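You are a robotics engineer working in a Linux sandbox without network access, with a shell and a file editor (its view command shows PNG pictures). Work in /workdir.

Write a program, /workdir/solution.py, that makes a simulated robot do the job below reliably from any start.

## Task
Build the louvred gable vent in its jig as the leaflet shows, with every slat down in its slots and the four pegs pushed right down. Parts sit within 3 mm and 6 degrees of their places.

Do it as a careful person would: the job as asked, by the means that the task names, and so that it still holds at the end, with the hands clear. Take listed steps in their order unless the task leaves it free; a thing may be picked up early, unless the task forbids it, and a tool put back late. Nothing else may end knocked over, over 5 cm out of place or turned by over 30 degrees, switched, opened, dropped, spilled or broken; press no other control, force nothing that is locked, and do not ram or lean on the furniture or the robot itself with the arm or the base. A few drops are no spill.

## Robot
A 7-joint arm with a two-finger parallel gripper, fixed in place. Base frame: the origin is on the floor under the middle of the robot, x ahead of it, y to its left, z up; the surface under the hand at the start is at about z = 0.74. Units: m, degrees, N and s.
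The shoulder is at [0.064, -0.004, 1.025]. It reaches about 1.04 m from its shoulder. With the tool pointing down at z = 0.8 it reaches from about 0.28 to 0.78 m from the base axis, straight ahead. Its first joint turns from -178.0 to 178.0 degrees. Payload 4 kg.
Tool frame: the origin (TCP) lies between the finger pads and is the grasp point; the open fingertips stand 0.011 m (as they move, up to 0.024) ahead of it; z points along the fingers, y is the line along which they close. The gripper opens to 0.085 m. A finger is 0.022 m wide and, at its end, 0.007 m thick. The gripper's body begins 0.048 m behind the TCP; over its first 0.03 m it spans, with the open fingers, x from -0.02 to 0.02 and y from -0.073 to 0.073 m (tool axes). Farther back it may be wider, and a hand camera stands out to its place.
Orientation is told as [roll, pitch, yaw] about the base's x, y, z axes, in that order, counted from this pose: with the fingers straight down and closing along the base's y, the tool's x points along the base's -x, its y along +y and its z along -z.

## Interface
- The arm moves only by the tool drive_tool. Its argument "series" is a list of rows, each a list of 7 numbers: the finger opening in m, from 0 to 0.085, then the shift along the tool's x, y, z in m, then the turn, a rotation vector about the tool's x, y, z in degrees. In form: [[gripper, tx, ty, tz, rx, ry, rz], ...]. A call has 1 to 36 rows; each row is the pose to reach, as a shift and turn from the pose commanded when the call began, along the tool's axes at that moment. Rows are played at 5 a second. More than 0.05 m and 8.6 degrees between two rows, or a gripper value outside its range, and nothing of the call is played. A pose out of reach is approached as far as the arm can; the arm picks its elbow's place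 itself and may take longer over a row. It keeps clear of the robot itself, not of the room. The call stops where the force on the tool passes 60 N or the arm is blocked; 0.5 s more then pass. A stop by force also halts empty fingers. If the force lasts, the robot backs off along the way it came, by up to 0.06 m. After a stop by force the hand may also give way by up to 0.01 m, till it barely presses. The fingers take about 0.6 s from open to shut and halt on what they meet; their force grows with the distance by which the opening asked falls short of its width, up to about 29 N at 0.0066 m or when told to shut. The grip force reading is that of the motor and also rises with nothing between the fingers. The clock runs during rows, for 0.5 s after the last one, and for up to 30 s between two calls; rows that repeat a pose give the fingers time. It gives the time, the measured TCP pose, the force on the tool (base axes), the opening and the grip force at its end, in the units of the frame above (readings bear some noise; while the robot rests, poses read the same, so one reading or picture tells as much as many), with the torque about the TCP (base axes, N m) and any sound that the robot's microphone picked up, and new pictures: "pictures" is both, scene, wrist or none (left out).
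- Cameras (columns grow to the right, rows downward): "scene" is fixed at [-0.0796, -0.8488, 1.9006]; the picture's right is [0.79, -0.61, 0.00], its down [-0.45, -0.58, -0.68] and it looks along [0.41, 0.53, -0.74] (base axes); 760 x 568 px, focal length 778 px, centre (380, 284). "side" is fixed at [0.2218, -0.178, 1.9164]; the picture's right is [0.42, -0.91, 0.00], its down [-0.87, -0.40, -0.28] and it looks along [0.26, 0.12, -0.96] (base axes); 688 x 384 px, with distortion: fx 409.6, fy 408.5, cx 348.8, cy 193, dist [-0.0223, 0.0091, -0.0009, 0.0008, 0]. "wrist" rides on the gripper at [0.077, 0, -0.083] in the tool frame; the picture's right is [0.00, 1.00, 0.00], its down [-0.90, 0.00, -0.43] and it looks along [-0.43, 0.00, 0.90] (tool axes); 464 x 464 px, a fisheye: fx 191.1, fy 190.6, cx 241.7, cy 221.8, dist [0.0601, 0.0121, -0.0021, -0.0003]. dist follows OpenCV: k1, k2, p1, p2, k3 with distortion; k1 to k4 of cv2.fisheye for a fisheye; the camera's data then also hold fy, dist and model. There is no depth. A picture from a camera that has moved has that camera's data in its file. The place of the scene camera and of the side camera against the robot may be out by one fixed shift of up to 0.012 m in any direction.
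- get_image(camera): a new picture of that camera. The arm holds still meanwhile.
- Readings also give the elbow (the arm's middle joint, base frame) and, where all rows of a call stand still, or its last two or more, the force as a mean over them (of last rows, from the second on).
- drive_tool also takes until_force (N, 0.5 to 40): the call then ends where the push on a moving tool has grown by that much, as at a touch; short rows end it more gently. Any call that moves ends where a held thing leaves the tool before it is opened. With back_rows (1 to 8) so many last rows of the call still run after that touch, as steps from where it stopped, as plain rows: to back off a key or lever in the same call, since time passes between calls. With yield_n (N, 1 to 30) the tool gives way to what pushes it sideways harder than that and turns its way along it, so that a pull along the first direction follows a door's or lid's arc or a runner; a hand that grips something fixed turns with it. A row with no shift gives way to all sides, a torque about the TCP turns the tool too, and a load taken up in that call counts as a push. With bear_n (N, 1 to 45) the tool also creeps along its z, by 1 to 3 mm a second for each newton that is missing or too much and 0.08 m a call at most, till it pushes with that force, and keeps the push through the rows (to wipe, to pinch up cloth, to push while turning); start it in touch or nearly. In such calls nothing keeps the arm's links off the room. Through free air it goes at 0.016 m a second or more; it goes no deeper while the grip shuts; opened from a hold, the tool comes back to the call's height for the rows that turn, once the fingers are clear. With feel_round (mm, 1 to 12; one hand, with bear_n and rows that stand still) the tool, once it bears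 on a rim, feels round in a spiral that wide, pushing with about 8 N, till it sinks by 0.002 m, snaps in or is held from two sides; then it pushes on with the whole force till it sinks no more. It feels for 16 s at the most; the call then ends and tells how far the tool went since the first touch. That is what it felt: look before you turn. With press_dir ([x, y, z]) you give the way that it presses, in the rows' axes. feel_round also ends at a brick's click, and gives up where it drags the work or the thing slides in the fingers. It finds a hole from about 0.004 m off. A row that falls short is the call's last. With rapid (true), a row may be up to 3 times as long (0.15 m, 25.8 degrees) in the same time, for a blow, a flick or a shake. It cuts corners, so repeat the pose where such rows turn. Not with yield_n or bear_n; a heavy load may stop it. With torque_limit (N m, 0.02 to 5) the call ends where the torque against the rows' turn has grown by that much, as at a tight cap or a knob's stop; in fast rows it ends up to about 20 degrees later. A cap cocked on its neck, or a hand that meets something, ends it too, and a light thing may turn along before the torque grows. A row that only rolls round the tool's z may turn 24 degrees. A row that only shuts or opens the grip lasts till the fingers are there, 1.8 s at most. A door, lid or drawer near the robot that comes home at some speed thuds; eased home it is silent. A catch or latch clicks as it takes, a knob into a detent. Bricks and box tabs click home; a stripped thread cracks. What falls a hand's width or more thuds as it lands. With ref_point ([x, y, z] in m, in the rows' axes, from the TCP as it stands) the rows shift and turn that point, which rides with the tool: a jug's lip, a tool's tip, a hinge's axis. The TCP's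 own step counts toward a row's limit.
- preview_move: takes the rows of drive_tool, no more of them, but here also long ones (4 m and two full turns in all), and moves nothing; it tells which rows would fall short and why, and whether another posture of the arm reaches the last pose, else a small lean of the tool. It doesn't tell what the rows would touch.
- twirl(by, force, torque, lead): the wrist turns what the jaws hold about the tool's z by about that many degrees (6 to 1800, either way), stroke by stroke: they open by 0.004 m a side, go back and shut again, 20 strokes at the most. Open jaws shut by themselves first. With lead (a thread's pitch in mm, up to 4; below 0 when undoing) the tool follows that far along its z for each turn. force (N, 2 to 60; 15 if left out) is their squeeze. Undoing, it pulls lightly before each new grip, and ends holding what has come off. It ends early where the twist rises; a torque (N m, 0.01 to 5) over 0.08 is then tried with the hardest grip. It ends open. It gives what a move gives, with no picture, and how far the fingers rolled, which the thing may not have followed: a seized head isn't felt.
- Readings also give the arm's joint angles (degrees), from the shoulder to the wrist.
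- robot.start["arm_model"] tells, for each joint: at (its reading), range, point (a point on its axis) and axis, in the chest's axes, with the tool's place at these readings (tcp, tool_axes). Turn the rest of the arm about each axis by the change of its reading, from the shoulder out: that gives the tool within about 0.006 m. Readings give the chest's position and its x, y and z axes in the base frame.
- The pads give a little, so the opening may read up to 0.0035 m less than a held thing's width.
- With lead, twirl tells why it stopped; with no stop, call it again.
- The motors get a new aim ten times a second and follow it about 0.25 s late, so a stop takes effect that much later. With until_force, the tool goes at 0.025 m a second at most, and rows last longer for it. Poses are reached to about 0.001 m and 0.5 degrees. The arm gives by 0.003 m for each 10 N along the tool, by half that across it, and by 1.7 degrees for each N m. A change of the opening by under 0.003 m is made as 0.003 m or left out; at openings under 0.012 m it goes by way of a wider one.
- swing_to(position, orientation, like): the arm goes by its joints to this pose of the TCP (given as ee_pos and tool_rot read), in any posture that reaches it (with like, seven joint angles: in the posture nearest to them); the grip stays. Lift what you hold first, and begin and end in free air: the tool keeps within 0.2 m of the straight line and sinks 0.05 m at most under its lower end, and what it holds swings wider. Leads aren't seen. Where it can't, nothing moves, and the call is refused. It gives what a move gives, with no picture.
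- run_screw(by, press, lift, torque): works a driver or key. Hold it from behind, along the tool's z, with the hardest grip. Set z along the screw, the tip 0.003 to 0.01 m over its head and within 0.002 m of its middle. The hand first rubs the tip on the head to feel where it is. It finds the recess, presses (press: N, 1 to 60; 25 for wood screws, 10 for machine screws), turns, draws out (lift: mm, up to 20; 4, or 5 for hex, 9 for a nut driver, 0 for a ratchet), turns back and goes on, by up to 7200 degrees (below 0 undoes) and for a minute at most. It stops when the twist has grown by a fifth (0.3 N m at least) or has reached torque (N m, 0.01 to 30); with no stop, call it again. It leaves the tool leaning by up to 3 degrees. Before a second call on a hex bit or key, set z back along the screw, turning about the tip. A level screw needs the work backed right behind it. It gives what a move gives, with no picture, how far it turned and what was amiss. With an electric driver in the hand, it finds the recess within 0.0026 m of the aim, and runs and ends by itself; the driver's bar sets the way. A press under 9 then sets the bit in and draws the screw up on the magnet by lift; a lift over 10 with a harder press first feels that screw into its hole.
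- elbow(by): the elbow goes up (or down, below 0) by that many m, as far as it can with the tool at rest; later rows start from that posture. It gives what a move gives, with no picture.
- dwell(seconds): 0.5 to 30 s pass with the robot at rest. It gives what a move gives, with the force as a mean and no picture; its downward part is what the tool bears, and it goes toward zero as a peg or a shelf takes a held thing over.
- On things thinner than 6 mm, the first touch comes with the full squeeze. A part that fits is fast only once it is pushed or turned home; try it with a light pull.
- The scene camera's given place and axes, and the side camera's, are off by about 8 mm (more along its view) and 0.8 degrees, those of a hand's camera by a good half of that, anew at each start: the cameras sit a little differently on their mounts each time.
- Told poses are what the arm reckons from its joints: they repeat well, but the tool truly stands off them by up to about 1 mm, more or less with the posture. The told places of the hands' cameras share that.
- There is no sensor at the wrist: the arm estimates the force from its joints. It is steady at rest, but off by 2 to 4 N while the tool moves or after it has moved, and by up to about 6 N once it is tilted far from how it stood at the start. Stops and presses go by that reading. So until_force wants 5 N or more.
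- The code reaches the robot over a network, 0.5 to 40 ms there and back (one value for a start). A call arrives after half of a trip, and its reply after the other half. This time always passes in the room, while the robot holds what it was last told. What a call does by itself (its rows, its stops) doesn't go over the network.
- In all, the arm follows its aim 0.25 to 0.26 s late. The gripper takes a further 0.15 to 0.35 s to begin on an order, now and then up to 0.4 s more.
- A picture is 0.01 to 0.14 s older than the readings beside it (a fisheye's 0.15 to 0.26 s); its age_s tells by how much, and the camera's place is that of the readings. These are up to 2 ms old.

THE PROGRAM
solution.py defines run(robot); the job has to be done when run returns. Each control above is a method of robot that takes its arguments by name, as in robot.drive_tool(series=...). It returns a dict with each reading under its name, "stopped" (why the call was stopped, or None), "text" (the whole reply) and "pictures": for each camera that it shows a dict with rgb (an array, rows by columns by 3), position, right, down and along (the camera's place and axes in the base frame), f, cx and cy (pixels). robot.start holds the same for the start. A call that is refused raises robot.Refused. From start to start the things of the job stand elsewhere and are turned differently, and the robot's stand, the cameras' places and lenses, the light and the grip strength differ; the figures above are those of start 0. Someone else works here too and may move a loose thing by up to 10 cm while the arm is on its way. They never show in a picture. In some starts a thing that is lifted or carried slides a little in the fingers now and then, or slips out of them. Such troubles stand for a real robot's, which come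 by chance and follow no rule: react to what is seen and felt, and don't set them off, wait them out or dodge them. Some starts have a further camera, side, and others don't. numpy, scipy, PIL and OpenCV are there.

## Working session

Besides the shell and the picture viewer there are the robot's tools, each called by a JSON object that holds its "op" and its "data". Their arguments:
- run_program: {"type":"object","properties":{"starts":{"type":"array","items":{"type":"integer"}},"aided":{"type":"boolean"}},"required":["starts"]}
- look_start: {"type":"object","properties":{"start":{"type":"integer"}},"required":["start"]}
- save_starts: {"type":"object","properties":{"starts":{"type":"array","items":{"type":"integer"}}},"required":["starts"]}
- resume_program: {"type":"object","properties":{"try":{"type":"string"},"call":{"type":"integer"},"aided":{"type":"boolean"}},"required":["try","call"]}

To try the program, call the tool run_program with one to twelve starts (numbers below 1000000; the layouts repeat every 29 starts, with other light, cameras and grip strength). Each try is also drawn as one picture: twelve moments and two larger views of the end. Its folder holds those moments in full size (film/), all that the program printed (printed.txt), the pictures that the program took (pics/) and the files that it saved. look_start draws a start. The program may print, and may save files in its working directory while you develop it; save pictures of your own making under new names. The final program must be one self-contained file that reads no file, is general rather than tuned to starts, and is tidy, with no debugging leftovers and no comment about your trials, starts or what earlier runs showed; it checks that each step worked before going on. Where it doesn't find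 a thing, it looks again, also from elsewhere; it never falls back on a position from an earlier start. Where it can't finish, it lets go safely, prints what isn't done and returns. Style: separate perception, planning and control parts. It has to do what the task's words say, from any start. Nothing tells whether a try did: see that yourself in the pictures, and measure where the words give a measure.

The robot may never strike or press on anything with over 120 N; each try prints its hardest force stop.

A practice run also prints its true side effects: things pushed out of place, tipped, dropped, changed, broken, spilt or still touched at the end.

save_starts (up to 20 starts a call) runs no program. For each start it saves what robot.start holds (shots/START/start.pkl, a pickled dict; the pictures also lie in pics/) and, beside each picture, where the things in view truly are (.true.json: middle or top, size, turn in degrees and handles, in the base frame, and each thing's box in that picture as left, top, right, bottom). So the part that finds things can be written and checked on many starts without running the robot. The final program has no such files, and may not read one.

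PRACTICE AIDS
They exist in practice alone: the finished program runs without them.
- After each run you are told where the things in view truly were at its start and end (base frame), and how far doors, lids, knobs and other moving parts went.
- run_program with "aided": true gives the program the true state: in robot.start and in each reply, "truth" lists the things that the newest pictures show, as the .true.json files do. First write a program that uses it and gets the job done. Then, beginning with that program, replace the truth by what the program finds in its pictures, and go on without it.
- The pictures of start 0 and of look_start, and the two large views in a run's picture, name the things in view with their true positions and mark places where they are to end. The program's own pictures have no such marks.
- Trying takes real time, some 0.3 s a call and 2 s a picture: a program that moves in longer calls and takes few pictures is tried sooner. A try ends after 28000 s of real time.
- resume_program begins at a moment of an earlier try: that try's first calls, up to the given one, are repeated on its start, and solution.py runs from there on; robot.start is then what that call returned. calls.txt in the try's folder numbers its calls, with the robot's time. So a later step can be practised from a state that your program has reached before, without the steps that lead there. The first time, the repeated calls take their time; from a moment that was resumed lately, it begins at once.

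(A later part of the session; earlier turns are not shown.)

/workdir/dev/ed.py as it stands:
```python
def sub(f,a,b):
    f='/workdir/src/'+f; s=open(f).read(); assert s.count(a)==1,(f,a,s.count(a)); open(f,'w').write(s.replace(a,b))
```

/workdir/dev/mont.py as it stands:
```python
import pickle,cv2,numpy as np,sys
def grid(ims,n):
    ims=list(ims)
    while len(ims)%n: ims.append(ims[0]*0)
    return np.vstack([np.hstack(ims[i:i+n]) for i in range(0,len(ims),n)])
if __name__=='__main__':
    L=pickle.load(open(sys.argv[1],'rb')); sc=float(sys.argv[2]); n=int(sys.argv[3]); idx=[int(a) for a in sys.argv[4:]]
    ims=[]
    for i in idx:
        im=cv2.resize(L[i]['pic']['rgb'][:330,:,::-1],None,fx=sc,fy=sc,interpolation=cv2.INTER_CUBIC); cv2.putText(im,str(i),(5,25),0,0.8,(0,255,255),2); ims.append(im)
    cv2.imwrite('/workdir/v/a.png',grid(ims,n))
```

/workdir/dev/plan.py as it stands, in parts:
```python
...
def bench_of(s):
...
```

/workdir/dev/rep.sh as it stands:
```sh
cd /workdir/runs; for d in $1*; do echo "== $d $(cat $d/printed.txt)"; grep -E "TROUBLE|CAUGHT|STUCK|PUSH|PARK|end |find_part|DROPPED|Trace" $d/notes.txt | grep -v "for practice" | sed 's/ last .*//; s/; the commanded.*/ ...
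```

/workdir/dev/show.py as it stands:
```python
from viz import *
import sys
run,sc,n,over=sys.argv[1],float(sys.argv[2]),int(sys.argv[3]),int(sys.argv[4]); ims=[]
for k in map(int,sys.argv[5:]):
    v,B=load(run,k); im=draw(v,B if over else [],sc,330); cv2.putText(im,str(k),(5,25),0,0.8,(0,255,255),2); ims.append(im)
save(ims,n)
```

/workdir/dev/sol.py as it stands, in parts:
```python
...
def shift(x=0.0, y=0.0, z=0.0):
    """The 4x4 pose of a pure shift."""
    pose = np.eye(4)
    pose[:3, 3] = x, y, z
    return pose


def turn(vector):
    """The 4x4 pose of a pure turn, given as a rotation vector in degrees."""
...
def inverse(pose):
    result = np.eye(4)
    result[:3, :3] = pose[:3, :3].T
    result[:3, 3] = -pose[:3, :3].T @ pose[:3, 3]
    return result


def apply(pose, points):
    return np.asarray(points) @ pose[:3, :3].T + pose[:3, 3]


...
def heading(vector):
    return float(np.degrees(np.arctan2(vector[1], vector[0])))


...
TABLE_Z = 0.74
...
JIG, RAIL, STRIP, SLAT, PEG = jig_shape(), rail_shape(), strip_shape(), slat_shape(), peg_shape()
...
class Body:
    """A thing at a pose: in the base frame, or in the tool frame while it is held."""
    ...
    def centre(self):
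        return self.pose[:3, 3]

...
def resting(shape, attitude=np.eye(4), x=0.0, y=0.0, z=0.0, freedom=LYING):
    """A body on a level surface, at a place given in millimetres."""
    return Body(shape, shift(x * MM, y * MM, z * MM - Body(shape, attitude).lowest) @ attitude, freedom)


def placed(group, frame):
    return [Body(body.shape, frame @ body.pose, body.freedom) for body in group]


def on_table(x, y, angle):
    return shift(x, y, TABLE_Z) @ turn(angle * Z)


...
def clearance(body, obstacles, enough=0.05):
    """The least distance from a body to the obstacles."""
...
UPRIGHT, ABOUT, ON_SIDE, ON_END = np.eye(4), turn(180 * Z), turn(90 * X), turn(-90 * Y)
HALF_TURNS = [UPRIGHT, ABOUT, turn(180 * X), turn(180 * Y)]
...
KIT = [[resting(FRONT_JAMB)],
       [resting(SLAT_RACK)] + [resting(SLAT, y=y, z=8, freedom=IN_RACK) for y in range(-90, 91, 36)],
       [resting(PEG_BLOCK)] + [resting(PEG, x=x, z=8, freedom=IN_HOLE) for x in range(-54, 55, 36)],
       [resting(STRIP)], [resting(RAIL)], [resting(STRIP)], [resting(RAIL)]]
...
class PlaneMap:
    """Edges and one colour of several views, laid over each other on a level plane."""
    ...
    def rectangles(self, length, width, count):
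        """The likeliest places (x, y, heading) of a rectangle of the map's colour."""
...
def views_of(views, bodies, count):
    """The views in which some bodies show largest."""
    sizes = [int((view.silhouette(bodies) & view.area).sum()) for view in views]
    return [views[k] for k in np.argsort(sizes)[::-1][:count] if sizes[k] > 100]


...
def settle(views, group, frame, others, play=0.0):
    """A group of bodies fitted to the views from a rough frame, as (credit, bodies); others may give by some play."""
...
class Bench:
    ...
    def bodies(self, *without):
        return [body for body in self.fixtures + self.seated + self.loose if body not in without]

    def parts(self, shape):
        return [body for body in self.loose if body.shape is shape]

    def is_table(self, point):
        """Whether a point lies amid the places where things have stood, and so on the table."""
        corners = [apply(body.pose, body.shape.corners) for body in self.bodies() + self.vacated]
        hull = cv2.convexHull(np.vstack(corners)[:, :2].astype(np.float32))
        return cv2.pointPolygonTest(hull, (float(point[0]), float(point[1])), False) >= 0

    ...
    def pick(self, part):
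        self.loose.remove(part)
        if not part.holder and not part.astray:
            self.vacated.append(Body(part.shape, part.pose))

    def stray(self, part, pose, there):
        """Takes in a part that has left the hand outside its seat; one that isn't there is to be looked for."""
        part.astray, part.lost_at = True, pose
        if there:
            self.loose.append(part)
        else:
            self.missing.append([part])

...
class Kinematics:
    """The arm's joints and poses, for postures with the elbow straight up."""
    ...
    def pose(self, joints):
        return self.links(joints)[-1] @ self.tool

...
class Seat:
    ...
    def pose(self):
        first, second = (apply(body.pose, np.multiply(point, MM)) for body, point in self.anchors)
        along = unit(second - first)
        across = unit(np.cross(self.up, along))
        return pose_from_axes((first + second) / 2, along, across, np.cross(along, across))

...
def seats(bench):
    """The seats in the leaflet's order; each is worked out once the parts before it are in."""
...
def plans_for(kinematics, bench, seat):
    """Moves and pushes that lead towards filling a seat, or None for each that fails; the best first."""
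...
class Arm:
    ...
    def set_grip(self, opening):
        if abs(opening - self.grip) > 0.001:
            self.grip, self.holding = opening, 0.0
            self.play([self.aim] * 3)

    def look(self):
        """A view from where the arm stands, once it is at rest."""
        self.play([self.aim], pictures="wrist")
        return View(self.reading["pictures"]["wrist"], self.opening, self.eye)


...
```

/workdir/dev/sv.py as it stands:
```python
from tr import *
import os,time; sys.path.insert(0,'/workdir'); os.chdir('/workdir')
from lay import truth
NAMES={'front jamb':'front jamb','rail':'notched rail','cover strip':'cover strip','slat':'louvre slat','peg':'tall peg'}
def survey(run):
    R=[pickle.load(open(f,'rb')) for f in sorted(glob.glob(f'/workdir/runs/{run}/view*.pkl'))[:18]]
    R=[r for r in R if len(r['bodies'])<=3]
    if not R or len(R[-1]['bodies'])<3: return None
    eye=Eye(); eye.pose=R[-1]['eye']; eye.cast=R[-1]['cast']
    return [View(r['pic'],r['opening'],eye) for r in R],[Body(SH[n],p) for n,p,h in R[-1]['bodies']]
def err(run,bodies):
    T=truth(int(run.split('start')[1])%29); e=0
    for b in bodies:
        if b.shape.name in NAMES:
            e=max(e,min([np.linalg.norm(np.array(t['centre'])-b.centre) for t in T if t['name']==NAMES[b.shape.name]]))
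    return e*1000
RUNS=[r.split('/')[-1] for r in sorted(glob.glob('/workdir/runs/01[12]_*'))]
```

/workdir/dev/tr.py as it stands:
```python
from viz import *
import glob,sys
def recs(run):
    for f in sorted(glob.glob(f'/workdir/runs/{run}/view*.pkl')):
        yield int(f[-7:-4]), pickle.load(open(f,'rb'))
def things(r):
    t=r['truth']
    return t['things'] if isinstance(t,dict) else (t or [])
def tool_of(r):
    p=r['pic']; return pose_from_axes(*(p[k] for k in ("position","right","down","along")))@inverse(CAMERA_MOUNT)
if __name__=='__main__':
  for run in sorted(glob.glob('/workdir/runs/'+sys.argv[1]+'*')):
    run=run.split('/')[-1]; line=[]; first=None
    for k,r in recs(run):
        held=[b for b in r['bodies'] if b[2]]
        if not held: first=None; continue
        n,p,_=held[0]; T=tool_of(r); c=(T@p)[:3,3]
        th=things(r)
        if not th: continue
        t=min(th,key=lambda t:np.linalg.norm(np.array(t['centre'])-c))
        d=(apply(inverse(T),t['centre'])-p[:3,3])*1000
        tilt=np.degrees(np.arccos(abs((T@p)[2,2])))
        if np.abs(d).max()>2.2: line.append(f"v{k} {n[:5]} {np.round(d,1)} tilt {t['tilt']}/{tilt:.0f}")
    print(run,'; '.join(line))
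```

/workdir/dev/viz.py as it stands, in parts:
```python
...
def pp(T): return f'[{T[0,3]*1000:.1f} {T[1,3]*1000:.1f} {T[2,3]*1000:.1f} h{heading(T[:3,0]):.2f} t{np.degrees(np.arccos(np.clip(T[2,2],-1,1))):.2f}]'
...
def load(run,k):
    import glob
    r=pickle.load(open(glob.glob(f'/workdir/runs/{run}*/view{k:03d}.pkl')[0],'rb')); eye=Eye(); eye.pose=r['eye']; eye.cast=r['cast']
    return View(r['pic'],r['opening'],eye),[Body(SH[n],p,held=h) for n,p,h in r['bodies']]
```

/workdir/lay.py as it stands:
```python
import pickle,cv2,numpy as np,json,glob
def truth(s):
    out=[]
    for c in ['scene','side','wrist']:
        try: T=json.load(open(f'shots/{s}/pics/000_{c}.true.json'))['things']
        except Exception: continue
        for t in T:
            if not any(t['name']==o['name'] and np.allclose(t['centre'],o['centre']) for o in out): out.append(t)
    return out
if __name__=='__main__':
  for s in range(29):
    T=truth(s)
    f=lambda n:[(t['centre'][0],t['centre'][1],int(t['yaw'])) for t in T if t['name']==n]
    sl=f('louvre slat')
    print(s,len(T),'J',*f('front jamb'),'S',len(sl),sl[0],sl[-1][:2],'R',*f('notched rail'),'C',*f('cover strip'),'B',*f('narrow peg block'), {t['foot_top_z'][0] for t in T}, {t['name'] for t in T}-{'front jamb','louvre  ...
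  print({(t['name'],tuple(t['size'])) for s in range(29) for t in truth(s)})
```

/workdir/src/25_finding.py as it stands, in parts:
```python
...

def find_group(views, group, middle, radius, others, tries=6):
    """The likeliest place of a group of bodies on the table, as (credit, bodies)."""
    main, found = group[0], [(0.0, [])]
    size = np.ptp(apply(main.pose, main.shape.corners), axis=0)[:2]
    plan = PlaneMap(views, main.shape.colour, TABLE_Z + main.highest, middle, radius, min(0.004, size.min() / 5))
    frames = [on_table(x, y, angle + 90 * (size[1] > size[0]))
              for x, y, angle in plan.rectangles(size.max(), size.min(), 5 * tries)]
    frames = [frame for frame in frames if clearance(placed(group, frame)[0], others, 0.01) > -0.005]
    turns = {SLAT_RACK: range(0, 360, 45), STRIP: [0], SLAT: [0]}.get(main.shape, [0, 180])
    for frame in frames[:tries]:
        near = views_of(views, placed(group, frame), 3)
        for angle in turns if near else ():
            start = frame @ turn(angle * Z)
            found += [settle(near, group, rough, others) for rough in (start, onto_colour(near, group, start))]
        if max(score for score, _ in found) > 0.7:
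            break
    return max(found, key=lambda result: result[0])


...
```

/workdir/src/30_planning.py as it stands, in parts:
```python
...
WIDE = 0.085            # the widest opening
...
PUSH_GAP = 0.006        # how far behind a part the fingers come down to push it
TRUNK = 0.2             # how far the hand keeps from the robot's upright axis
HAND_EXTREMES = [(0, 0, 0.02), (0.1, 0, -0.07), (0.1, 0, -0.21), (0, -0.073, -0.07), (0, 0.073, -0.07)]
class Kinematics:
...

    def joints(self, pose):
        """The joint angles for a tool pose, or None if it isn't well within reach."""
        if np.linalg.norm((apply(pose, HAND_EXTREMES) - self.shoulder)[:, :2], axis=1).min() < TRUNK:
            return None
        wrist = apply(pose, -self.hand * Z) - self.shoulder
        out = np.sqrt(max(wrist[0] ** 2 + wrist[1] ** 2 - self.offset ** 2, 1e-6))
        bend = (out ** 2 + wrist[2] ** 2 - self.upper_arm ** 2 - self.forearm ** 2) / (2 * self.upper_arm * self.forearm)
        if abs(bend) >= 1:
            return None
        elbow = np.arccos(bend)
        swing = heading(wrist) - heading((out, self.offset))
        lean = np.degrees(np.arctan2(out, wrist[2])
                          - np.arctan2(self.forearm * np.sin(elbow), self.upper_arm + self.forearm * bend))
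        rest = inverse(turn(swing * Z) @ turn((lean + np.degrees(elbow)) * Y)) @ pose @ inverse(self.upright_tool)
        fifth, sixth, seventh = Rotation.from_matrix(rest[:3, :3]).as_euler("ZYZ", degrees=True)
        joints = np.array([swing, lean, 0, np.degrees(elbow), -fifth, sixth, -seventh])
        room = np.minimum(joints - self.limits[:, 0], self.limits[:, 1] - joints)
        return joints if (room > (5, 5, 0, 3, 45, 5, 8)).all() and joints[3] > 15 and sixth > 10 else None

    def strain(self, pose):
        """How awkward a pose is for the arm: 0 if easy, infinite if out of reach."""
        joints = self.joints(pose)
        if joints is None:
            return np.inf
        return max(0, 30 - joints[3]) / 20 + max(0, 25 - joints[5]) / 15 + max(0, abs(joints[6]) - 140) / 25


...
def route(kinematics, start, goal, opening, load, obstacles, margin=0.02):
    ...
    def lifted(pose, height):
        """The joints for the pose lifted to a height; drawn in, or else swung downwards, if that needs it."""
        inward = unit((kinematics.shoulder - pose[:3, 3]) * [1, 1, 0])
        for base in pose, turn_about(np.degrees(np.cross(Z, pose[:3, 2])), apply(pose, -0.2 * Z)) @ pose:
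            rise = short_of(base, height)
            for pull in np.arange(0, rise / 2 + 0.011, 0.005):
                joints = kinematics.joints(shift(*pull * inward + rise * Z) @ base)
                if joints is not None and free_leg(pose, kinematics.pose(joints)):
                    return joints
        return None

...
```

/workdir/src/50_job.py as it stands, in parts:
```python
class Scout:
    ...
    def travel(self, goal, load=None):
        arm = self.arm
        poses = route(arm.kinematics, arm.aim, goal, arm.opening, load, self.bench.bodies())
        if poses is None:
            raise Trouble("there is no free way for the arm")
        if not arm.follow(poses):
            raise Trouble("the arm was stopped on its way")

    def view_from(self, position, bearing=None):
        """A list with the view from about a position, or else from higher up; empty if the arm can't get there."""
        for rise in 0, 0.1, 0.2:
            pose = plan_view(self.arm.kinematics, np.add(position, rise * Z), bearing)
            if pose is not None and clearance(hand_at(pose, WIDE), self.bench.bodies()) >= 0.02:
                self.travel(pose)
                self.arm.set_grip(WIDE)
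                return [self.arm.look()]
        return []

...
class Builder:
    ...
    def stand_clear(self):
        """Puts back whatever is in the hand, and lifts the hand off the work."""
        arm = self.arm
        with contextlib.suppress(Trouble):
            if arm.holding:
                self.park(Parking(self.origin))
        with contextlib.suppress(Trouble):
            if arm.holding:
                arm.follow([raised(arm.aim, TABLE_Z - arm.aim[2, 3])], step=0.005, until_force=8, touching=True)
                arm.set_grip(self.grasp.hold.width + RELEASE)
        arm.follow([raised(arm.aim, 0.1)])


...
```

View /workdir/v/a.png

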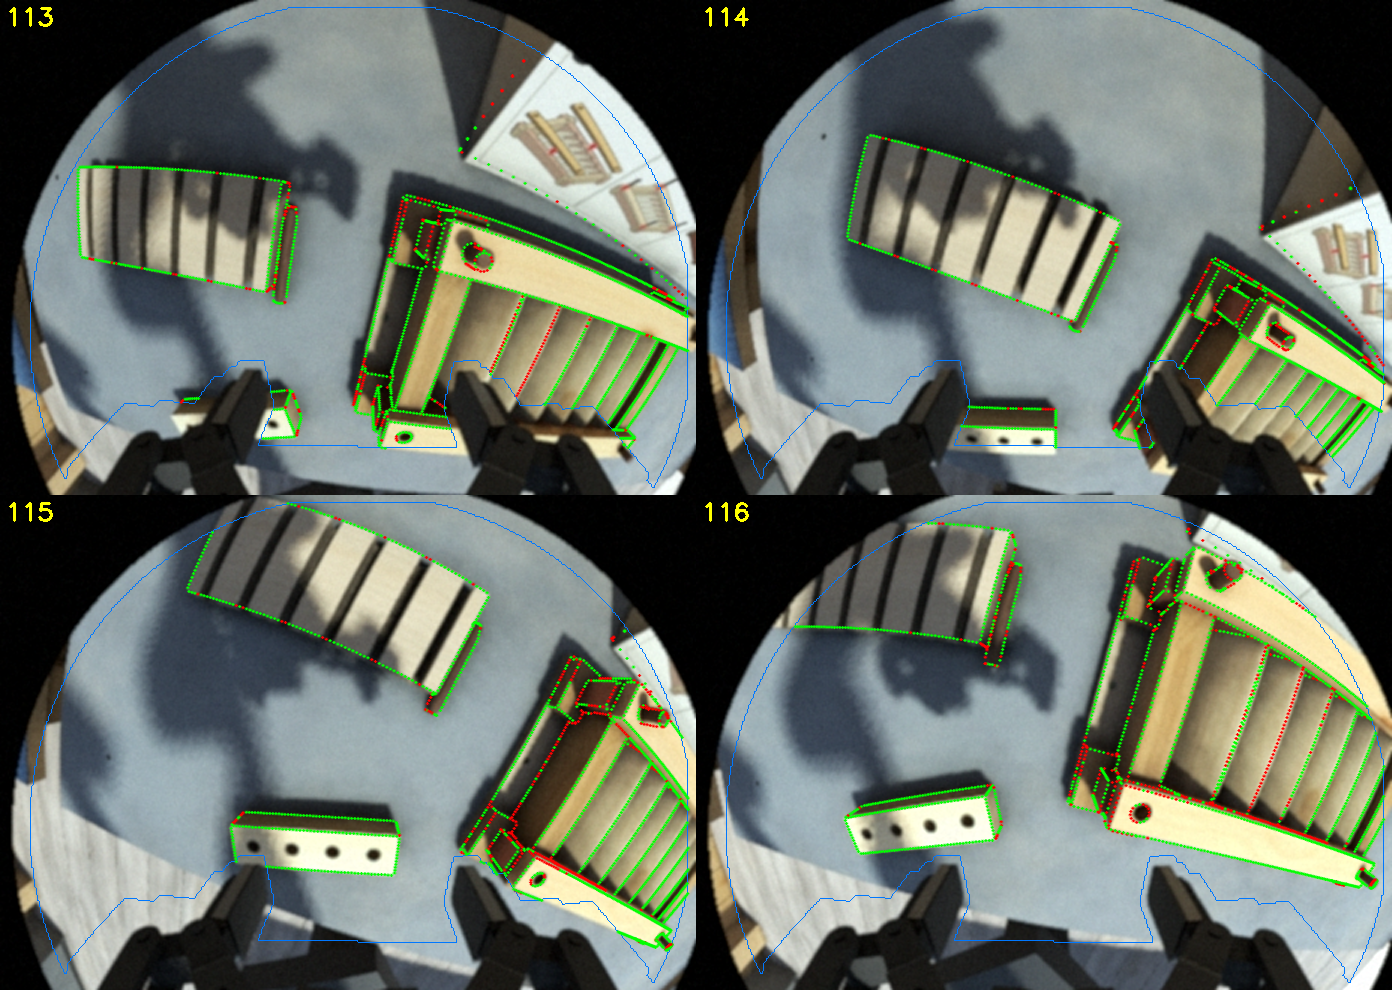

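```bash
cd /workdir/dev; cat falls.py; cat plan.py; cat viz.py; OMP_NUM_THREADS=1 python3 show.py 020_start305 1 4 0 8 9 10 11 12 13 14 15 16 17
```

```text
from viz import *
import glob,sys
NAMES={'front jamb':'front jamb','slat':'louvre slat','rail':'notched rail','cover strip':'cover strip','peg':'tall peg'}
def falls(shape=None,pat='015*'):
    out=[]
    for f in sorted(glob.glob(f'/workdir/runs/{pat}/fall*.pkl')):
        r=pickle.load(open(f,'rb')); r['run']=f.split('/')[3]; r['id']=r['run'][-3:]+'/'+f[-7:-4]
        if shape in (None,r['shape']) and r['views']: out.append(r)
    return out
if __name__=='__main__':
    ims=[]
    for r in [r for s in sys.argv[1:] for r in falls(s)]:
        v,B=load(r['run'],r['views'][-1]); best=None
        for k in r['views']:
            v,B=load(r['run'],k); u=v.pixels(np.array([*r['last'][:2,3],0.76])); d=np.linalg.norm(u-[240,170])
            if best is None or d<best[0]: best=(d,v,u)
        _,v,u=best; x=int(np.clip(u[0]-130,0,204)); y=int(np.clip(u[1]-130,0,76))
        im=cv2.resize(v.rgb[y:y+260,x:x+260,::-1],None,fx=1.25,fy=1.25); cv2.putText(im,r['id'],(3,18),0,0.6,(0,255,255),2); ims.append(im)
    save(ims,6)
# offline plan check on all layouts
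from sv import *
from multiprocessing import Pool
KNOWN={}
for d in sorted(glob.glob('/workdir/runs/0[01]*')):
    fs=sorted(glob.glob(d+'/view*.pkl'))
    if len(fs)>14:
        r=pickle.load(open(fs[14],'rb'))
        b={n:p for n,p,h in r['bodies']}
        if 'leaflet' in b: KNOWN[int(d.split('start')[1])%29]=(b['jig'],b['leaflet'])
def bench_of(s):
    T=truth(s); get=lambda n:[t for t in T if t['name']==n]; b=Bench(); b.missing=[]
    if s in KNOWN: jig,leaf=KNOWN[s]
    else:
        j0,l0=KNOWN[13]; P=pickle.load(open(f'/workdir/shots/{s}/start.pkl','rb'))['pictures']['scene']
        def red(j):
            q=apply(j@BACK_SEAT,BACK_JAMB.shell)-P['position']; z=q@P['along']; u=(P['cx']+P['f']*(q@P['right'])/z).astype(int).clip(0,759); v=(P['cy']+P['f']*(q@P['down'])/z).astype(int).clip(0,P['rgb'].shape[0]-1)
            c=np.log(P['rgb'][v,u]+10.); return np.clip(c[:,0]-c[:,1],0,0.5).mean()
        jig=max([j for j,_ in KNOWN.values()],key=red)
        if get('back jamb'):
            t=get('back jamb')[0]; a=t['yaw']; a=a if np.cos(np.radians(a+90)-np.arctan2(t['centre'][1],t['centre'][0]))>0 else a+180
            jig=on_table(*t['centre'][:2],a)@shift(y=-0.077)
        leaf=jig@inverse(j0)@l0
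    b.jig,jamb=placed(JIG_GROUP,jig); b.seated=[jamb]; b.fixtures=[b.jig,Body(LEAFLET,leaf)]
    for n,sh in (('front jamb',FRONT_JAMB),('notched rail',RAIL),('cover strip',STRIP)):
        for t in get(n):
            a=t['yaw']
            b.loose+=placed([resting(sh)],on_table(*t['centre'][:2],a))
    for n,g,off in (('louvre slat',KIT[1],90),('tall peg',KIT[2],0)):
        P=np.array([t['centre'][:2] for t in get(n)]); d=np.linalg.svd(P-P.mean(0))[2][0]
        bs=placed(g,on_table(*P.mean(0),heading(d)+off)); b.loose+=bs
        for x in bs[1:]: x.holder=bs[0]
    return b
def one(s):
    K=Kinematics(pickle.load(open(f'/workdir/shots/{s}/start.pkl','rb'))); b=bench_of(s); out=[]; t0=time.process_time()
    for seat in seats(b):
        for _ in range(4):
            m=next(filter(None,plans_for(K,b,seat)),None)
            if not m: return f'{s} '+' '.join(out)+' FAIL '+seat.label
            if isinstance(m,Push):
                m.part.pose=shift(*m.way*(1-0.007/np.linalg.norm(m.way)))@m.part.pose; out.append(f'PUSH{np.linalg.norm(m.way)*1000:.0f}/o{m.opening*1000:.0f}/l{np.degrees(np.arccos(min(1,-m.start[2,2]))):.0f}')
            elif m.seat is not seat:
                b.pick(m.part); b.stray(m.seat.body,m.seat.pose,True); out.append(f'PARK:{m.part.shape.name[:4]}:{m.grasp.cost:.1f}:t{m.seat.pose[2,2]:.0f}')
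            else: break
        part,g,_=m; b.pick(part); held=Body(part.shape,inverse(g.hold.pose),held=True); p=part.pose@g.taken@g.hold.pose; goal=seat.pose@g.seated@g.hold.pose; f=''
        v=plan_view(K,np.array([*part.centre[:2],part.highest+0.17]),heading(p[:3,0]))
        if v is None or clearance(hand_at(v,WIDE),b.bodies())<0.02: f+='V'
        elif route(K,v,p@shift(*g.hold.out),g.opening,None,b.bodies()) is None: f+='A'
        if seat.shape in SMALL:
            top=plan_press(K,seat,b.bodies(),goal)
            if top is None: f+='P'
            elif route(K,goal@shift(*g.hold.out),seat.backed_out(top,0.05),0.0,None,b.bodies()) is None: f+='Q'
            elif angle_between(top,goal)>12: f+='t'
        out.append(f'{g.cost:.1f}{f}'+('s' if g.short else '')+('*' if g.hold.width>{SLAT:0.01,STRIP:0.033}.get(part.shape,0.03) or part.shape is STRIP and g.hold.width<0.03 else '')); b.seated.append(Body(seat.shape,seat.pose))
    return f'{s} '+' '.join(out)+f' {time.process_time()-t0:.0f}s'
if __name__=='__main__':
  cv2.setNumThreads(1)
  with Pool(2) as p:
    for l in p.imap(one,[int(a) for a in sys.argv[1:]] or range(29)): print(l,flush=True)
from sol import *
import pickle
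from mont import grid
np.set_printoptions(suppress=True,precision=2,linewidth=170)
def draw(view,bodies,sc=2,crop=340,others=()):
    im=cv2.resize(view.rgb[:crop,:,::-1],None,fx=sc,fy=sc,interpolation=cv2.INTER_CUBIC); area=view.area
    cs,_=cv2.findContours(area,cv2.RETR_LIST,cv2.CHAIN_APPROX_NONE); cv2.drawContours(im,[(c*sc).astype(np.int32) for c in cs],-1,(255,120,0),1)
    for b in bodies:
        s=Sighting(view,b,list(bodies)+list(others),2); r,w=s.match(view,1)
        for u,a,c in zip(s.pixels,r,w): cv2.circle(im,tuple((((u+0.5)*sc-0.5)*8).astype(int)),7,(0,255,0) if c>0.2 and abs(a)<1 else (0,0,255),-1,cv2.LINE_AA,3)
    return im
def pp(T): return f'[{T[0,3]*1000:.1f} {T[1,3]*1000:.1f} {T[2,3]*1000:.1f} h{heading(T[:3,0]):.2f} t{np.degrees(np.arccos(np.clip(T[2,2],-1,1))):.2f}]'
def save(ims,n=2): cv2.imwrite('/workdir/v/a.png',grid(ims,n))
SH={s.name:s for s in (JIG,RAIL,STRIP,SLAT,PEG,BACK_JAMB,FRONT_JAMB,PEG_BLOCK,SLAT_RACK,LEAFLET)}
def load(run,k):
    import glob
    r=pickle.load(open(glob.glob(f'/workdir/runs/{run}*/view{k:03d}.pkl')[0],'rb')); eye=Eye(); eye.pose=r['eye']; eye.cast=r['cast']
    return View(r['pic'],r['opening'],eye),[Body(SH[n],p,held=h) for n,p,h in r['bodies']]
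```

View /workdir/v/a.png

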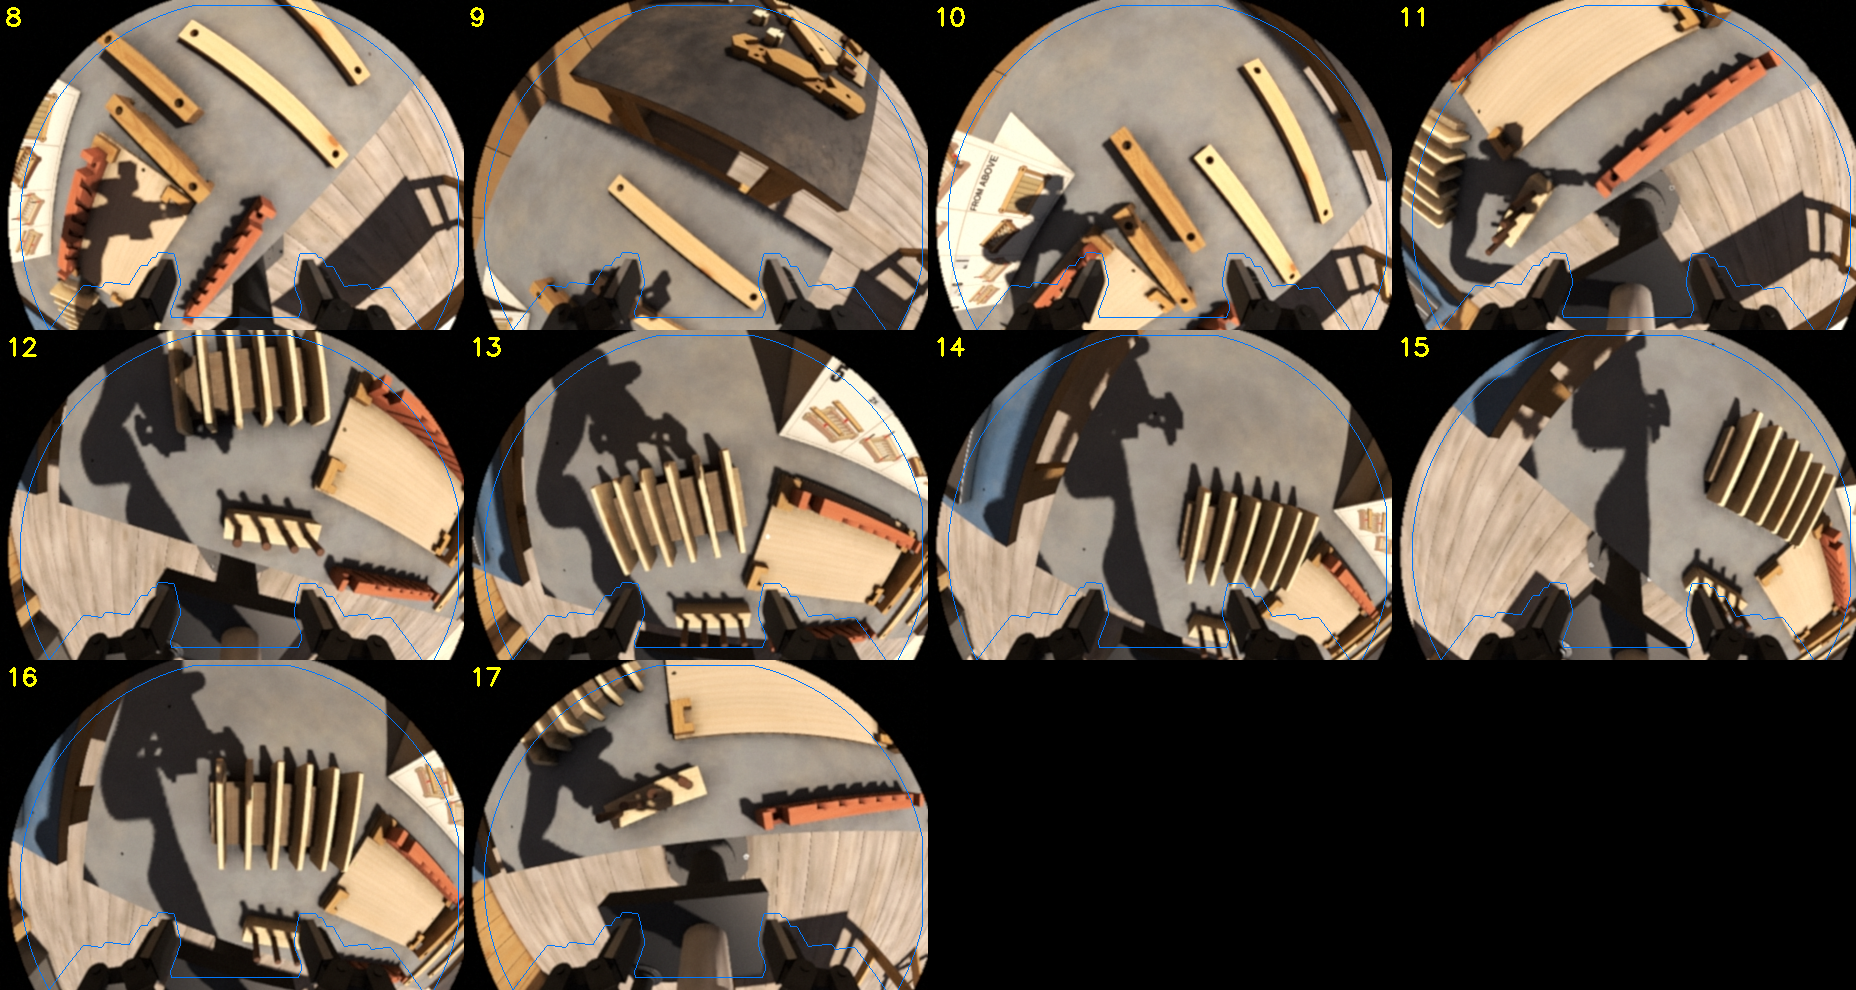

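```bash
cd /workdir/dev; cat > t62.py <<'E'
from viz import *
import sys
run='020_start305'
views=[load(run,k)[0] for k in range(0,15)]; v,B=load(run,15)
for x in views: x.eye=v.eye
others=[b for b in B if b.shape not in (RAIL,STRIP)]
jig=B[0]; group=KIT[2]; main=group[0]
size=np.ptp(apply(main.pose, main.shape.corners), axis=0)[:2]
plan=PlaneMap(views,'wood',TABLE_Z+main.highest,jig.centre,0.8,0.004)
R=plan.rectangles(size.max(),size.min(),60)
for i,(x,y,a) in enumerate(R):
    f=on_table(x,y,a); c=clearance(placed(group,f)[0],others,0.01)
    if c>-0.005: print(i,round(x,3),round(y,3),round(a),round(c,3), '<<<' if np.hypot(x-.347,y-.042)<0.02 else '')
im=np.hstack([plan.layers[...,2],np.hypot(plan.layers[...,0],plan.layers[...,1])])
cv2.imwrite('/workdir/v/a.png',cv2.resize((im*255).clip(0,255).astype(np.uint8),None,fx=2,fy=2))
f=on_table(.347,.042,-78); near=views_of(views,placed(group,f),3); print([views.index(n) for n in near],settle(near,group,f,others)[0])
E
OMP_NUM_THREADS=1 python3 t62.py; cat sv.py
```

```text
2 0.999 -0.792 155 0.01 
4 0.059 -0.648 174 0.01 
8 0.371 -0.556 0 0.01 
9 0.531 -0.564 0 0.01 
10 0.571 -0.472 174 0.01 
11 0.099 -0.836 0 0.01 
12 0.579 -0.852 0 0.01 
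13 0.639 -0.488 0 0.01 
14 0.347 0.044 99 0.01 <<<
16 0.551 -0.412 0 0.01 
17 -0.013 -0.428 174 0.01 
18 0.643 0.476 168 0.01 
21 0.587 -0.72 168 0.01 
22 0.491 -0.404 168 0.008 
23 0.563 -0.44 19 0.01 
25 0.975 -0.856 155 0.01 
26 0.959 -0.732 87 0.01 
27 0.431 -0.696 174 0.01 
28 0.207 0.132 87 0.01 
33 0.075 0.02 149 0.01 
35 -0.081 -0.572 12 0.01 
36 1.007 -0.752 161 0.01 
37 0.507 -0.044 12 -0.001 
38 0.703 0.492 155 0.01 
39 0.495 0.496 6 0.01 
43 -0.085 -0.596 0 0.01 
44 1.135 -0.448 130 0.01 
45 0.939 -0.828 62 0.01 
46 0.515 0.492 19 0.01 
47 0.511 -0.064 0 -0.001 
48 -0.037 -0.596 93 0.01 
49 0.215 0.1 99 0.01 
50 -0.157 -0.376 0 0.01 
51 0.571 -0.284 81 -0.003 
52 0.719 -0.856 149 0.01 
54 0.887 0.068 93 0.009 
55 1.119 -0.456 137 0.01 
56 0.187 -0.372 0 0.01 
57 0.511 -0.304 0 -0.001 
58 0.531 -0.852 0 0.01 
59 0.563 0.496 12 0.01 
[5, 4, 12] 0.7279426565094632
from tr import *
import os,time; sys.path.insert(0,'/workdir'); os.chdir('/workdir')
from lay import truth
NAMES={'front jamb':'front jamb','rail':'notched rail','cover strip':'cover strip','slat':'louvre slat','peg':'tall peg'}
def survey(run):
    R=[pickle.load(open(f,'rb')) for f in sorted(glob.glob(f'/workdir/runs/{run}/view*.pkl'))[:18]]
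    R=[r for r in R if len(r['bodies'])<=3]
    if not R or len(R[-1]['bodies'])<3: return None
    eye=Eye(); eye.pose=R[-1]['eye']; eye.cast=R[-1]['cast']
    return [View(r['pic'],r['opening'],eye) for r in R],[Body(SH[n],p) for n,p,h in R[-1]['bodies']]
def err(run,bodies):
    T=truth(int(run.split('start')[1])%29); e=0
    for b in bodies:
        if b.shape.name in NAMES:
            e=max(e,min([np.linalg.norm(np.array(t['centre'])-b.centre) for t in T if t['name']==NAMES[b.shape.name]]))
    return e*1000
RUNS=[r.split('/')[-1] for r in sorted(glob.glob('/workdir/runs/01[12]_*'))]
```

View /workdir/v/a.png

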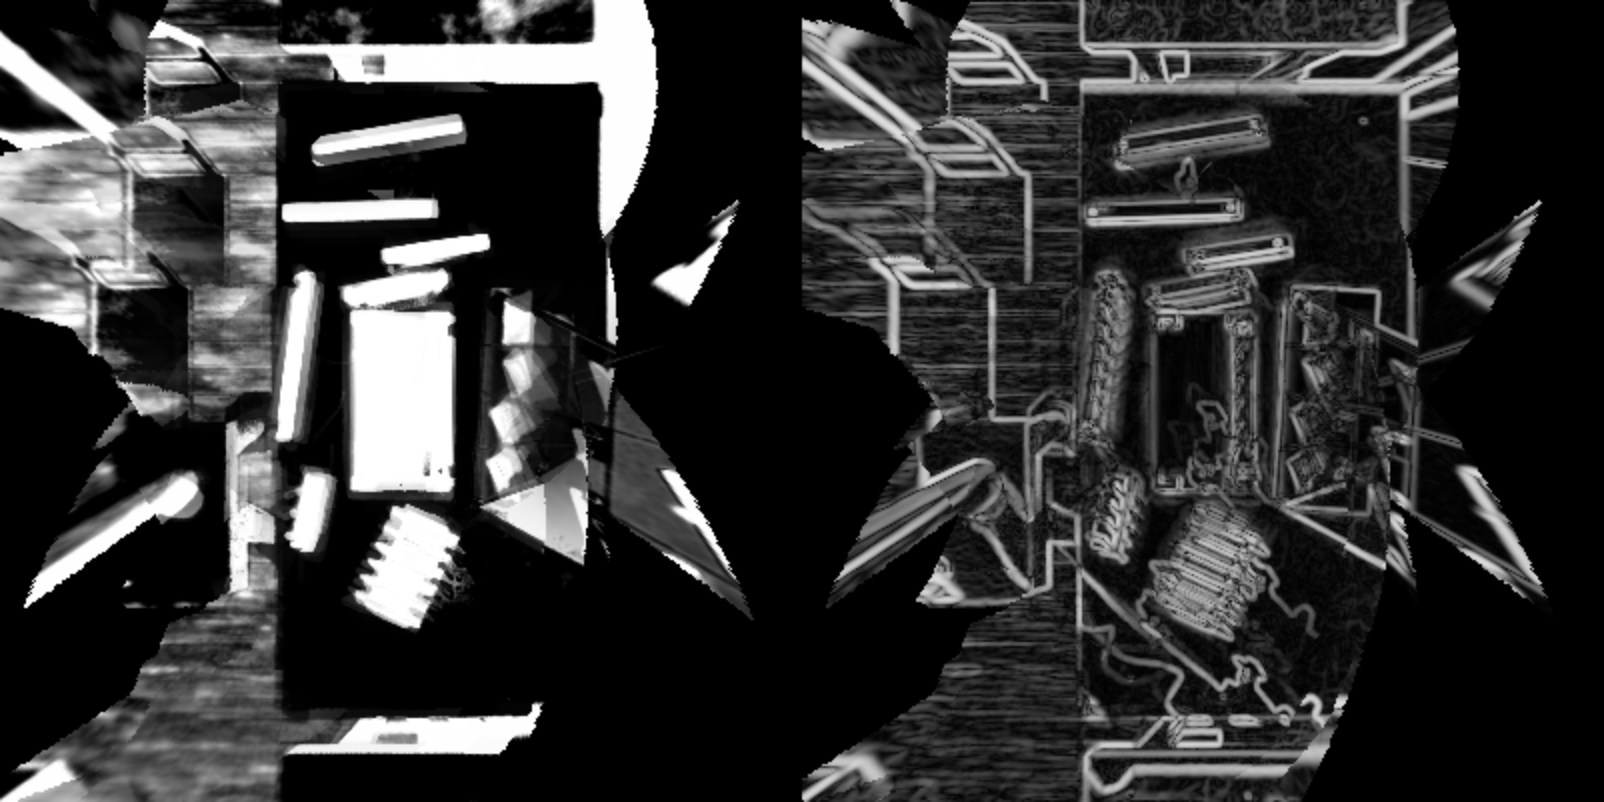

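```bash
cd /workdir/dev; cp -r ../src src_v5; python3 - <<'E'
from ed import sub
sub('25_finding.py','others, tries=6):','others, tries=10):')
sub('30_planning.py','''    def joints(self, pose):
        """The joint angles for a tool pose, or None if it isn't well within reach."""
        if np.linalg.norm((apply(pose, HAND_EXTREMES) - self.shoulder)[:, :2], axis=1).min() < TRUNK:''','''    def joints(self, pose, spare=0.0):
        """The joint angles for a tool pose, or None if it isn't well within reach."""
        if np.linalg.norm((apply(pose, HAND_EXTREMES) - self.shoulder)[:, :2], axis=1).min() < TRUNK + spare:''')
sub('30_planning.py','''        joints = self.joints(pose)
        if joints is None:
            return np.inf''','''        joints = self.joints(pose, 0.015)
        if joints is None:
            return np.inf''')
sub('30_planning.py','TRUNK = 0.2             #','TRUNK = 0.185           #')
sub('30_planning.py','''"""The joints for the pose lifted to a height; drawn in, or else swung downwards, if that needs it."""''','''"""The joints for the pose lifted to a height; drawn in or out, or else swung downwards, if need be."""''')
sub('30_planning.py','for pull in np.arange(0, rise / 2 + 0.011, 0.005):','for pull in sorted(np.arange(-0.02, rise / 2 + 0.011, 0.005), key=abs):')
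sub('50_job.py','''                self.travel(pose)
                self.arm.set_grip(WIDE)
                return [self.arm.look()]''','''                with contextlib.suppress(Trouble):
                    self.travel(pose)
                    self.arm.set_grip(WIDE)
                    return [self.arm.look()]''')
E
python3 build.py x_dev; cd ../runs; for d in 0*; do [ -f $d/notes.txt ] && grep -q "slipped out" $d/notes.txt && { echo "== $d $(cat $d/printed.txt | cut -c1-100)"; grep -E -A3 "slipped out" $d/notes.txt | grep -E "find_part|slipped" | sed 's/; the commanded.*//; s/TROUBLE it slipped out of the fingers//; s/: the held.*//' | cut -c1-150; }; done 2>/dev/null | head -120
```

```text
== 013_start130 Not done: slat 6 and all steps after it, because no part can be taken for it.
c114 v37  | stopped in row 4
== 013_start135 Not done: rail 2 and all steps after it, because it slipped out of the fingers.
c238 v67  | stopped in row 5
c247 v71   find_part rail 0.94 [790.3 185.1 751.8 h71.43 t90.00] last [769.6 197.9 764.8 h61.43 t0.00]
c287 v91  | None
== 014_start201 
c61 v23  | stopped in row 5
c263 v72  | stopped in row 4
c272 v76   find_part cover strip 0.922 [474.3 -421.0 747.1 h-0.19 t0.00] last [476.0 -421.0 747.3 h-0.51 t0.00]
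== 014_start203 
c277 v77  | stopped in row 4
c286 v81   find_part cover strip 0.969 [594.3 -378.9 747.2 h3.32 t0.00] last [594.8 -377.9 747.3 h2.18 t0.00]
== 014_start205 
c270 v72  | stopped in row 11
c279 v76   find_part cover strip 0.95 [701.6 204.0 747.4 h76.44 t0.00] last [814.7 36.6 747.4 h40.77 t0.00]
== 014_start206 Not done: peg 4 and all steps after it, because no part can be taken for it.
c61 v23  | stopped in row 4
c125 v40  | stopped in row 4
c341 v96  | stopped in row 8
c411 v122  | stopped in row 4
c420 v126   find_part peg 0.324 [364.0 163.4 790.7 h-93.07 t1.15] last [364.5 163.2 790.8 h-93.06 t1.49]
== 014_start207 
c40 v17  | stopped in row 4
c49 v21   find_part front jamb 0.8 [412.9 184.2 765.0 h-45.60 t0.01] last [412.6 183.7 765.1 h-45.27 t0.00]
== 014_start208 Not done: front jamb and all steps after it, because it doesn't sit in its place.
c58 v22  | stopped in row 2
== 015_start100 
c87 v33  | stopped in row 4
== 015_start105 Not done: finding the kit and all steps after it, because the arm was stopped on its way.
c82 v31  | None
== 017_start102 
c209 v61  | stopped in row 5
c218 v65   find_part slat 0.823 [520.2 198.6 775.6 h24.23 t0.16] last [522.8 199.6 775.7 h24.50 t0.02]
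== 018_start110 Not done: rail 2 and all steps after it, because the arm was stopped on its way.
c362 v97  | stopped in row 12
== 019_start105 Not done: slat 6 and all steps after it, because the fingers missed it.
c81 v31  | stopped in row 4
c90 v35   find_part slat 0.78 [336.7 566.8 775.9 h43.35 t0.27] last [336.5 566.5 775.7 h43.66 t0.03]
c235 v70  | stopped in row 17
c244 v74   find_part slat 0.637 [484.6 348.0 806.1 h42.88 t90.02] last [217.9 701.9 775.2 h43.54 t0.21]
== 020_start304 
c253 v70  | stopped in row 10
c262 v74   find_part cover strip 0.956 [663.9 263.8 747.3 h73.56 t0.00] last [695.1 125.1 747.3 h45.01 t0.00]
== 020_start307 
c266 v76  | stopped in row 12
c275 v80   find_part cover strip 0.977 [729.7 214.3 747.4 h79.33 t0.00] last [853.0 54.8 747.4 h41.59 t0.00]
== 020_start308 Not done: peg 4 and all steps after it, because no part can be brought there.
c266 v76  | stopped in row 11
c275 v80   find_part cover strip 0.922 [764.6 64.6 755.9 h55.76 t90.15] last [828.4 -63.1 747.3 h40.02 t0.00]
c345 v98  | stopped in row 19
c354 v102   find_part peg 0.652 [341.2 537.4 746.0 h-135.79 t90.00] last [194.3 426.4 790.5 h154.02 t1.09]
```

```bash
cd /workdir/dev; cat > mc.py <<'E'
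# planner coverage for parts that lie on the table near their way, often tight against something
from plan import *
from viz import pp
def scene(n):
    r=np.random.default_rng(n); s=n%29; K=Kinematics(pickle.load(open(f'/workdir/shots/{s}/start.pkl','rb'))); b=bench_of(s)
    stop=r.choice([0,1,3,5,7,8,9,10,11,13,14]); S=seats(b)
    for k in range(stop+1):
        seat=next(S); ps=b.parts(seat.shape)
        part=min(ps,key=lambda p:np.linalg.norm(p.centre[:2])) ; b.pick(part)
        if k<stop: b.seated.append(Body(seat.shape,seat.pose))
    sh=seat.shape
    for _ in range(200):
        t=r.uniform(0,0.8); c=part.centre[:2]*(1-t)+seat.pose[:2,3]*t+r.normal(0,0.035,2)
        att={PEG:[ON_END],SLAT:[ON_SIDE],STRIP:[UPRIGHT,UPRIGHT,ON_SIDE]}.get(sh,[UPRIGHT,ON_SIDE,inverse(ON_SIDE),HALF_TURNS[2]]); att=att[r.integers(len(att))]
        d=(heading(seat.pose[:3,0])-heading(part.pose[:3,0])+90)%180-90
        yaw=r.uniform(0,360) if sh is PEG else heading(part.pose[:3,0])+d*t+r.normal(0,12)
        f,=placed([resting(sh,att)],on_table(*c,yaw)); g=clearance(f,b.bodies())
        if g<-0.03: continue
        if g<0:
            best=None
            for dist in np.arange(0.002,0.06,0.002):
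                for a in r.permutation(np.arange(0,360,30)):
                    h=Body(sh,shift(*apply(turn(a*Z),dist*X))@f.pose)
                    if clearance(h,b.bodies(),0.01)>=0: best=h; break
                if best: break
            if not best: continue
            f=best
        if b.is_table(f.centre): break
    f.astray=True; b.loose.append(f)
    for o in b.parts(sh):     # the others of its kind are in their seats or out of play
        if o is not f and not o.holder: pass
    return K,b,seat,f
def solve(K,b,seat,f):
    out=[]; ps=b.parts; b.parts=lambda sh:[p for p in ps(sh) if sh is not seat.shape or p.astray]
    for _ in range(7):
        m=next(filter(None,plans_for(K,b,seat)),None)
        if not m: return False,out
        if isinstance(m,Push):
            m.part.pose=shift(*m.way*(1-0.007/np.linalg.norm(m.way)))@m.part.pose; out.append(f'PUSH{np.linalg.norm(m.way)*1000:.0f}')
        elif m.seat is not seat: b.pick(m.part); b.stray(m.seat.body,m.seat.pose,True); out.append('PARK')
        else: return True,out
    return False,out
def one(n):
    K,b,seat,f=scene(n); t=time.process_time(); p=f.pose; g=clearance(f,b.bodies(f)); near=min(b.bodies(f),key=lambda o:clearance(f,[o],0.2)).shape.name
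    ok,out=solve(K,b,seat,f)
    return n,ok,seat.shape.name,f'{n} {seat.label} {pp(p)} gap {g*1000:.0f} {near} {out} {time.process_time()-t:.0f}s'
if __name__=='__main__':
  cv2.setNumThreads(1); N=[int(a) for a in sys.argv[1:]]; N=range(*N) if len(N)==2 else N; tot=collections.Counter(); bad=collections.Counter(); L=[]
  with Pool(2) as p:
    for n,ok,sh,l in p.imap_unordered(one,N):
        tot[sh]+=1; bad[sh]+=not ok
        if not ok: L.append(n)
        if not ok or len(N)<40: print('OK  ' if ok else 'FAIL',l,flush=True)
  print({k:f'{bad[k]}/{tot[k]}' for k in tot},*sorted(L))
E
time OMP_NUM_THREADS=1 timeout 570 python3 mc.py 0 150
```

```text
FAIL 20 peg 3 [344.8 309.7 746.0 h147.30 t90.00] gap 1 jig [] 3s
FAIL 26 peg 3 [317.2 501.5 746.0 h-67.28 t90.00] gap 1 slat rack [] 2s
FAIL 30 slat 1 [324.8 448.1 744.0 h60.98 t90.00] gap 0 slat [] 1s
FAIL 32 peg 3 [406.1 -12.3 746.0 h-112.82 t90.00] gap 1 jig [] 2s
FAIL 38 slat 3 [257.5 515.5 744.0 h43.80 t90.00] gap 0 slat [] 2s
FAIL 48 slat 1 [454.1 520.0 744.0 h55.01 t90.00] gap 2 slat rack [] 1s
FAIL 53 peg 1 [274.2 438.0 746.0 h62.28 t90.00] gap 0 jig [] 2s
FAIL 54 slat 5 [738.8 161.0 744.0 h16.55 t90.00] gap 1 slat rack [] 2s
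FAIL 57 front jamb [399.4 203.4 765.0 h-30.76 t180.00] gap 1 jig [] 23s
FAIL 60 slat 1 [315.8 586.8 744.0 h53.87 t90.00] gap 1 slat rack [] 2s
FAIL 72 peg 4 [165.2 550.0 746.0 h109.28 t90.00] gap 1 peg block [] 2s
FAIL 73 peg 3 [363.1 -49.0 746.0 h11.52 t90.00] gap 12 peg block [] 1s
FAIL 80 peg 3 [516.9 243.0 746.0 h-149.14 t90.00] gap 1 peg block [] 2s
FAIL 83 peg 1 [429.5 193.3 746.0 h123.39 t90.00] gap 0 peg block [] 4s
real	9m30.011s
user	0m0.463s
sys	0m0.084s
```

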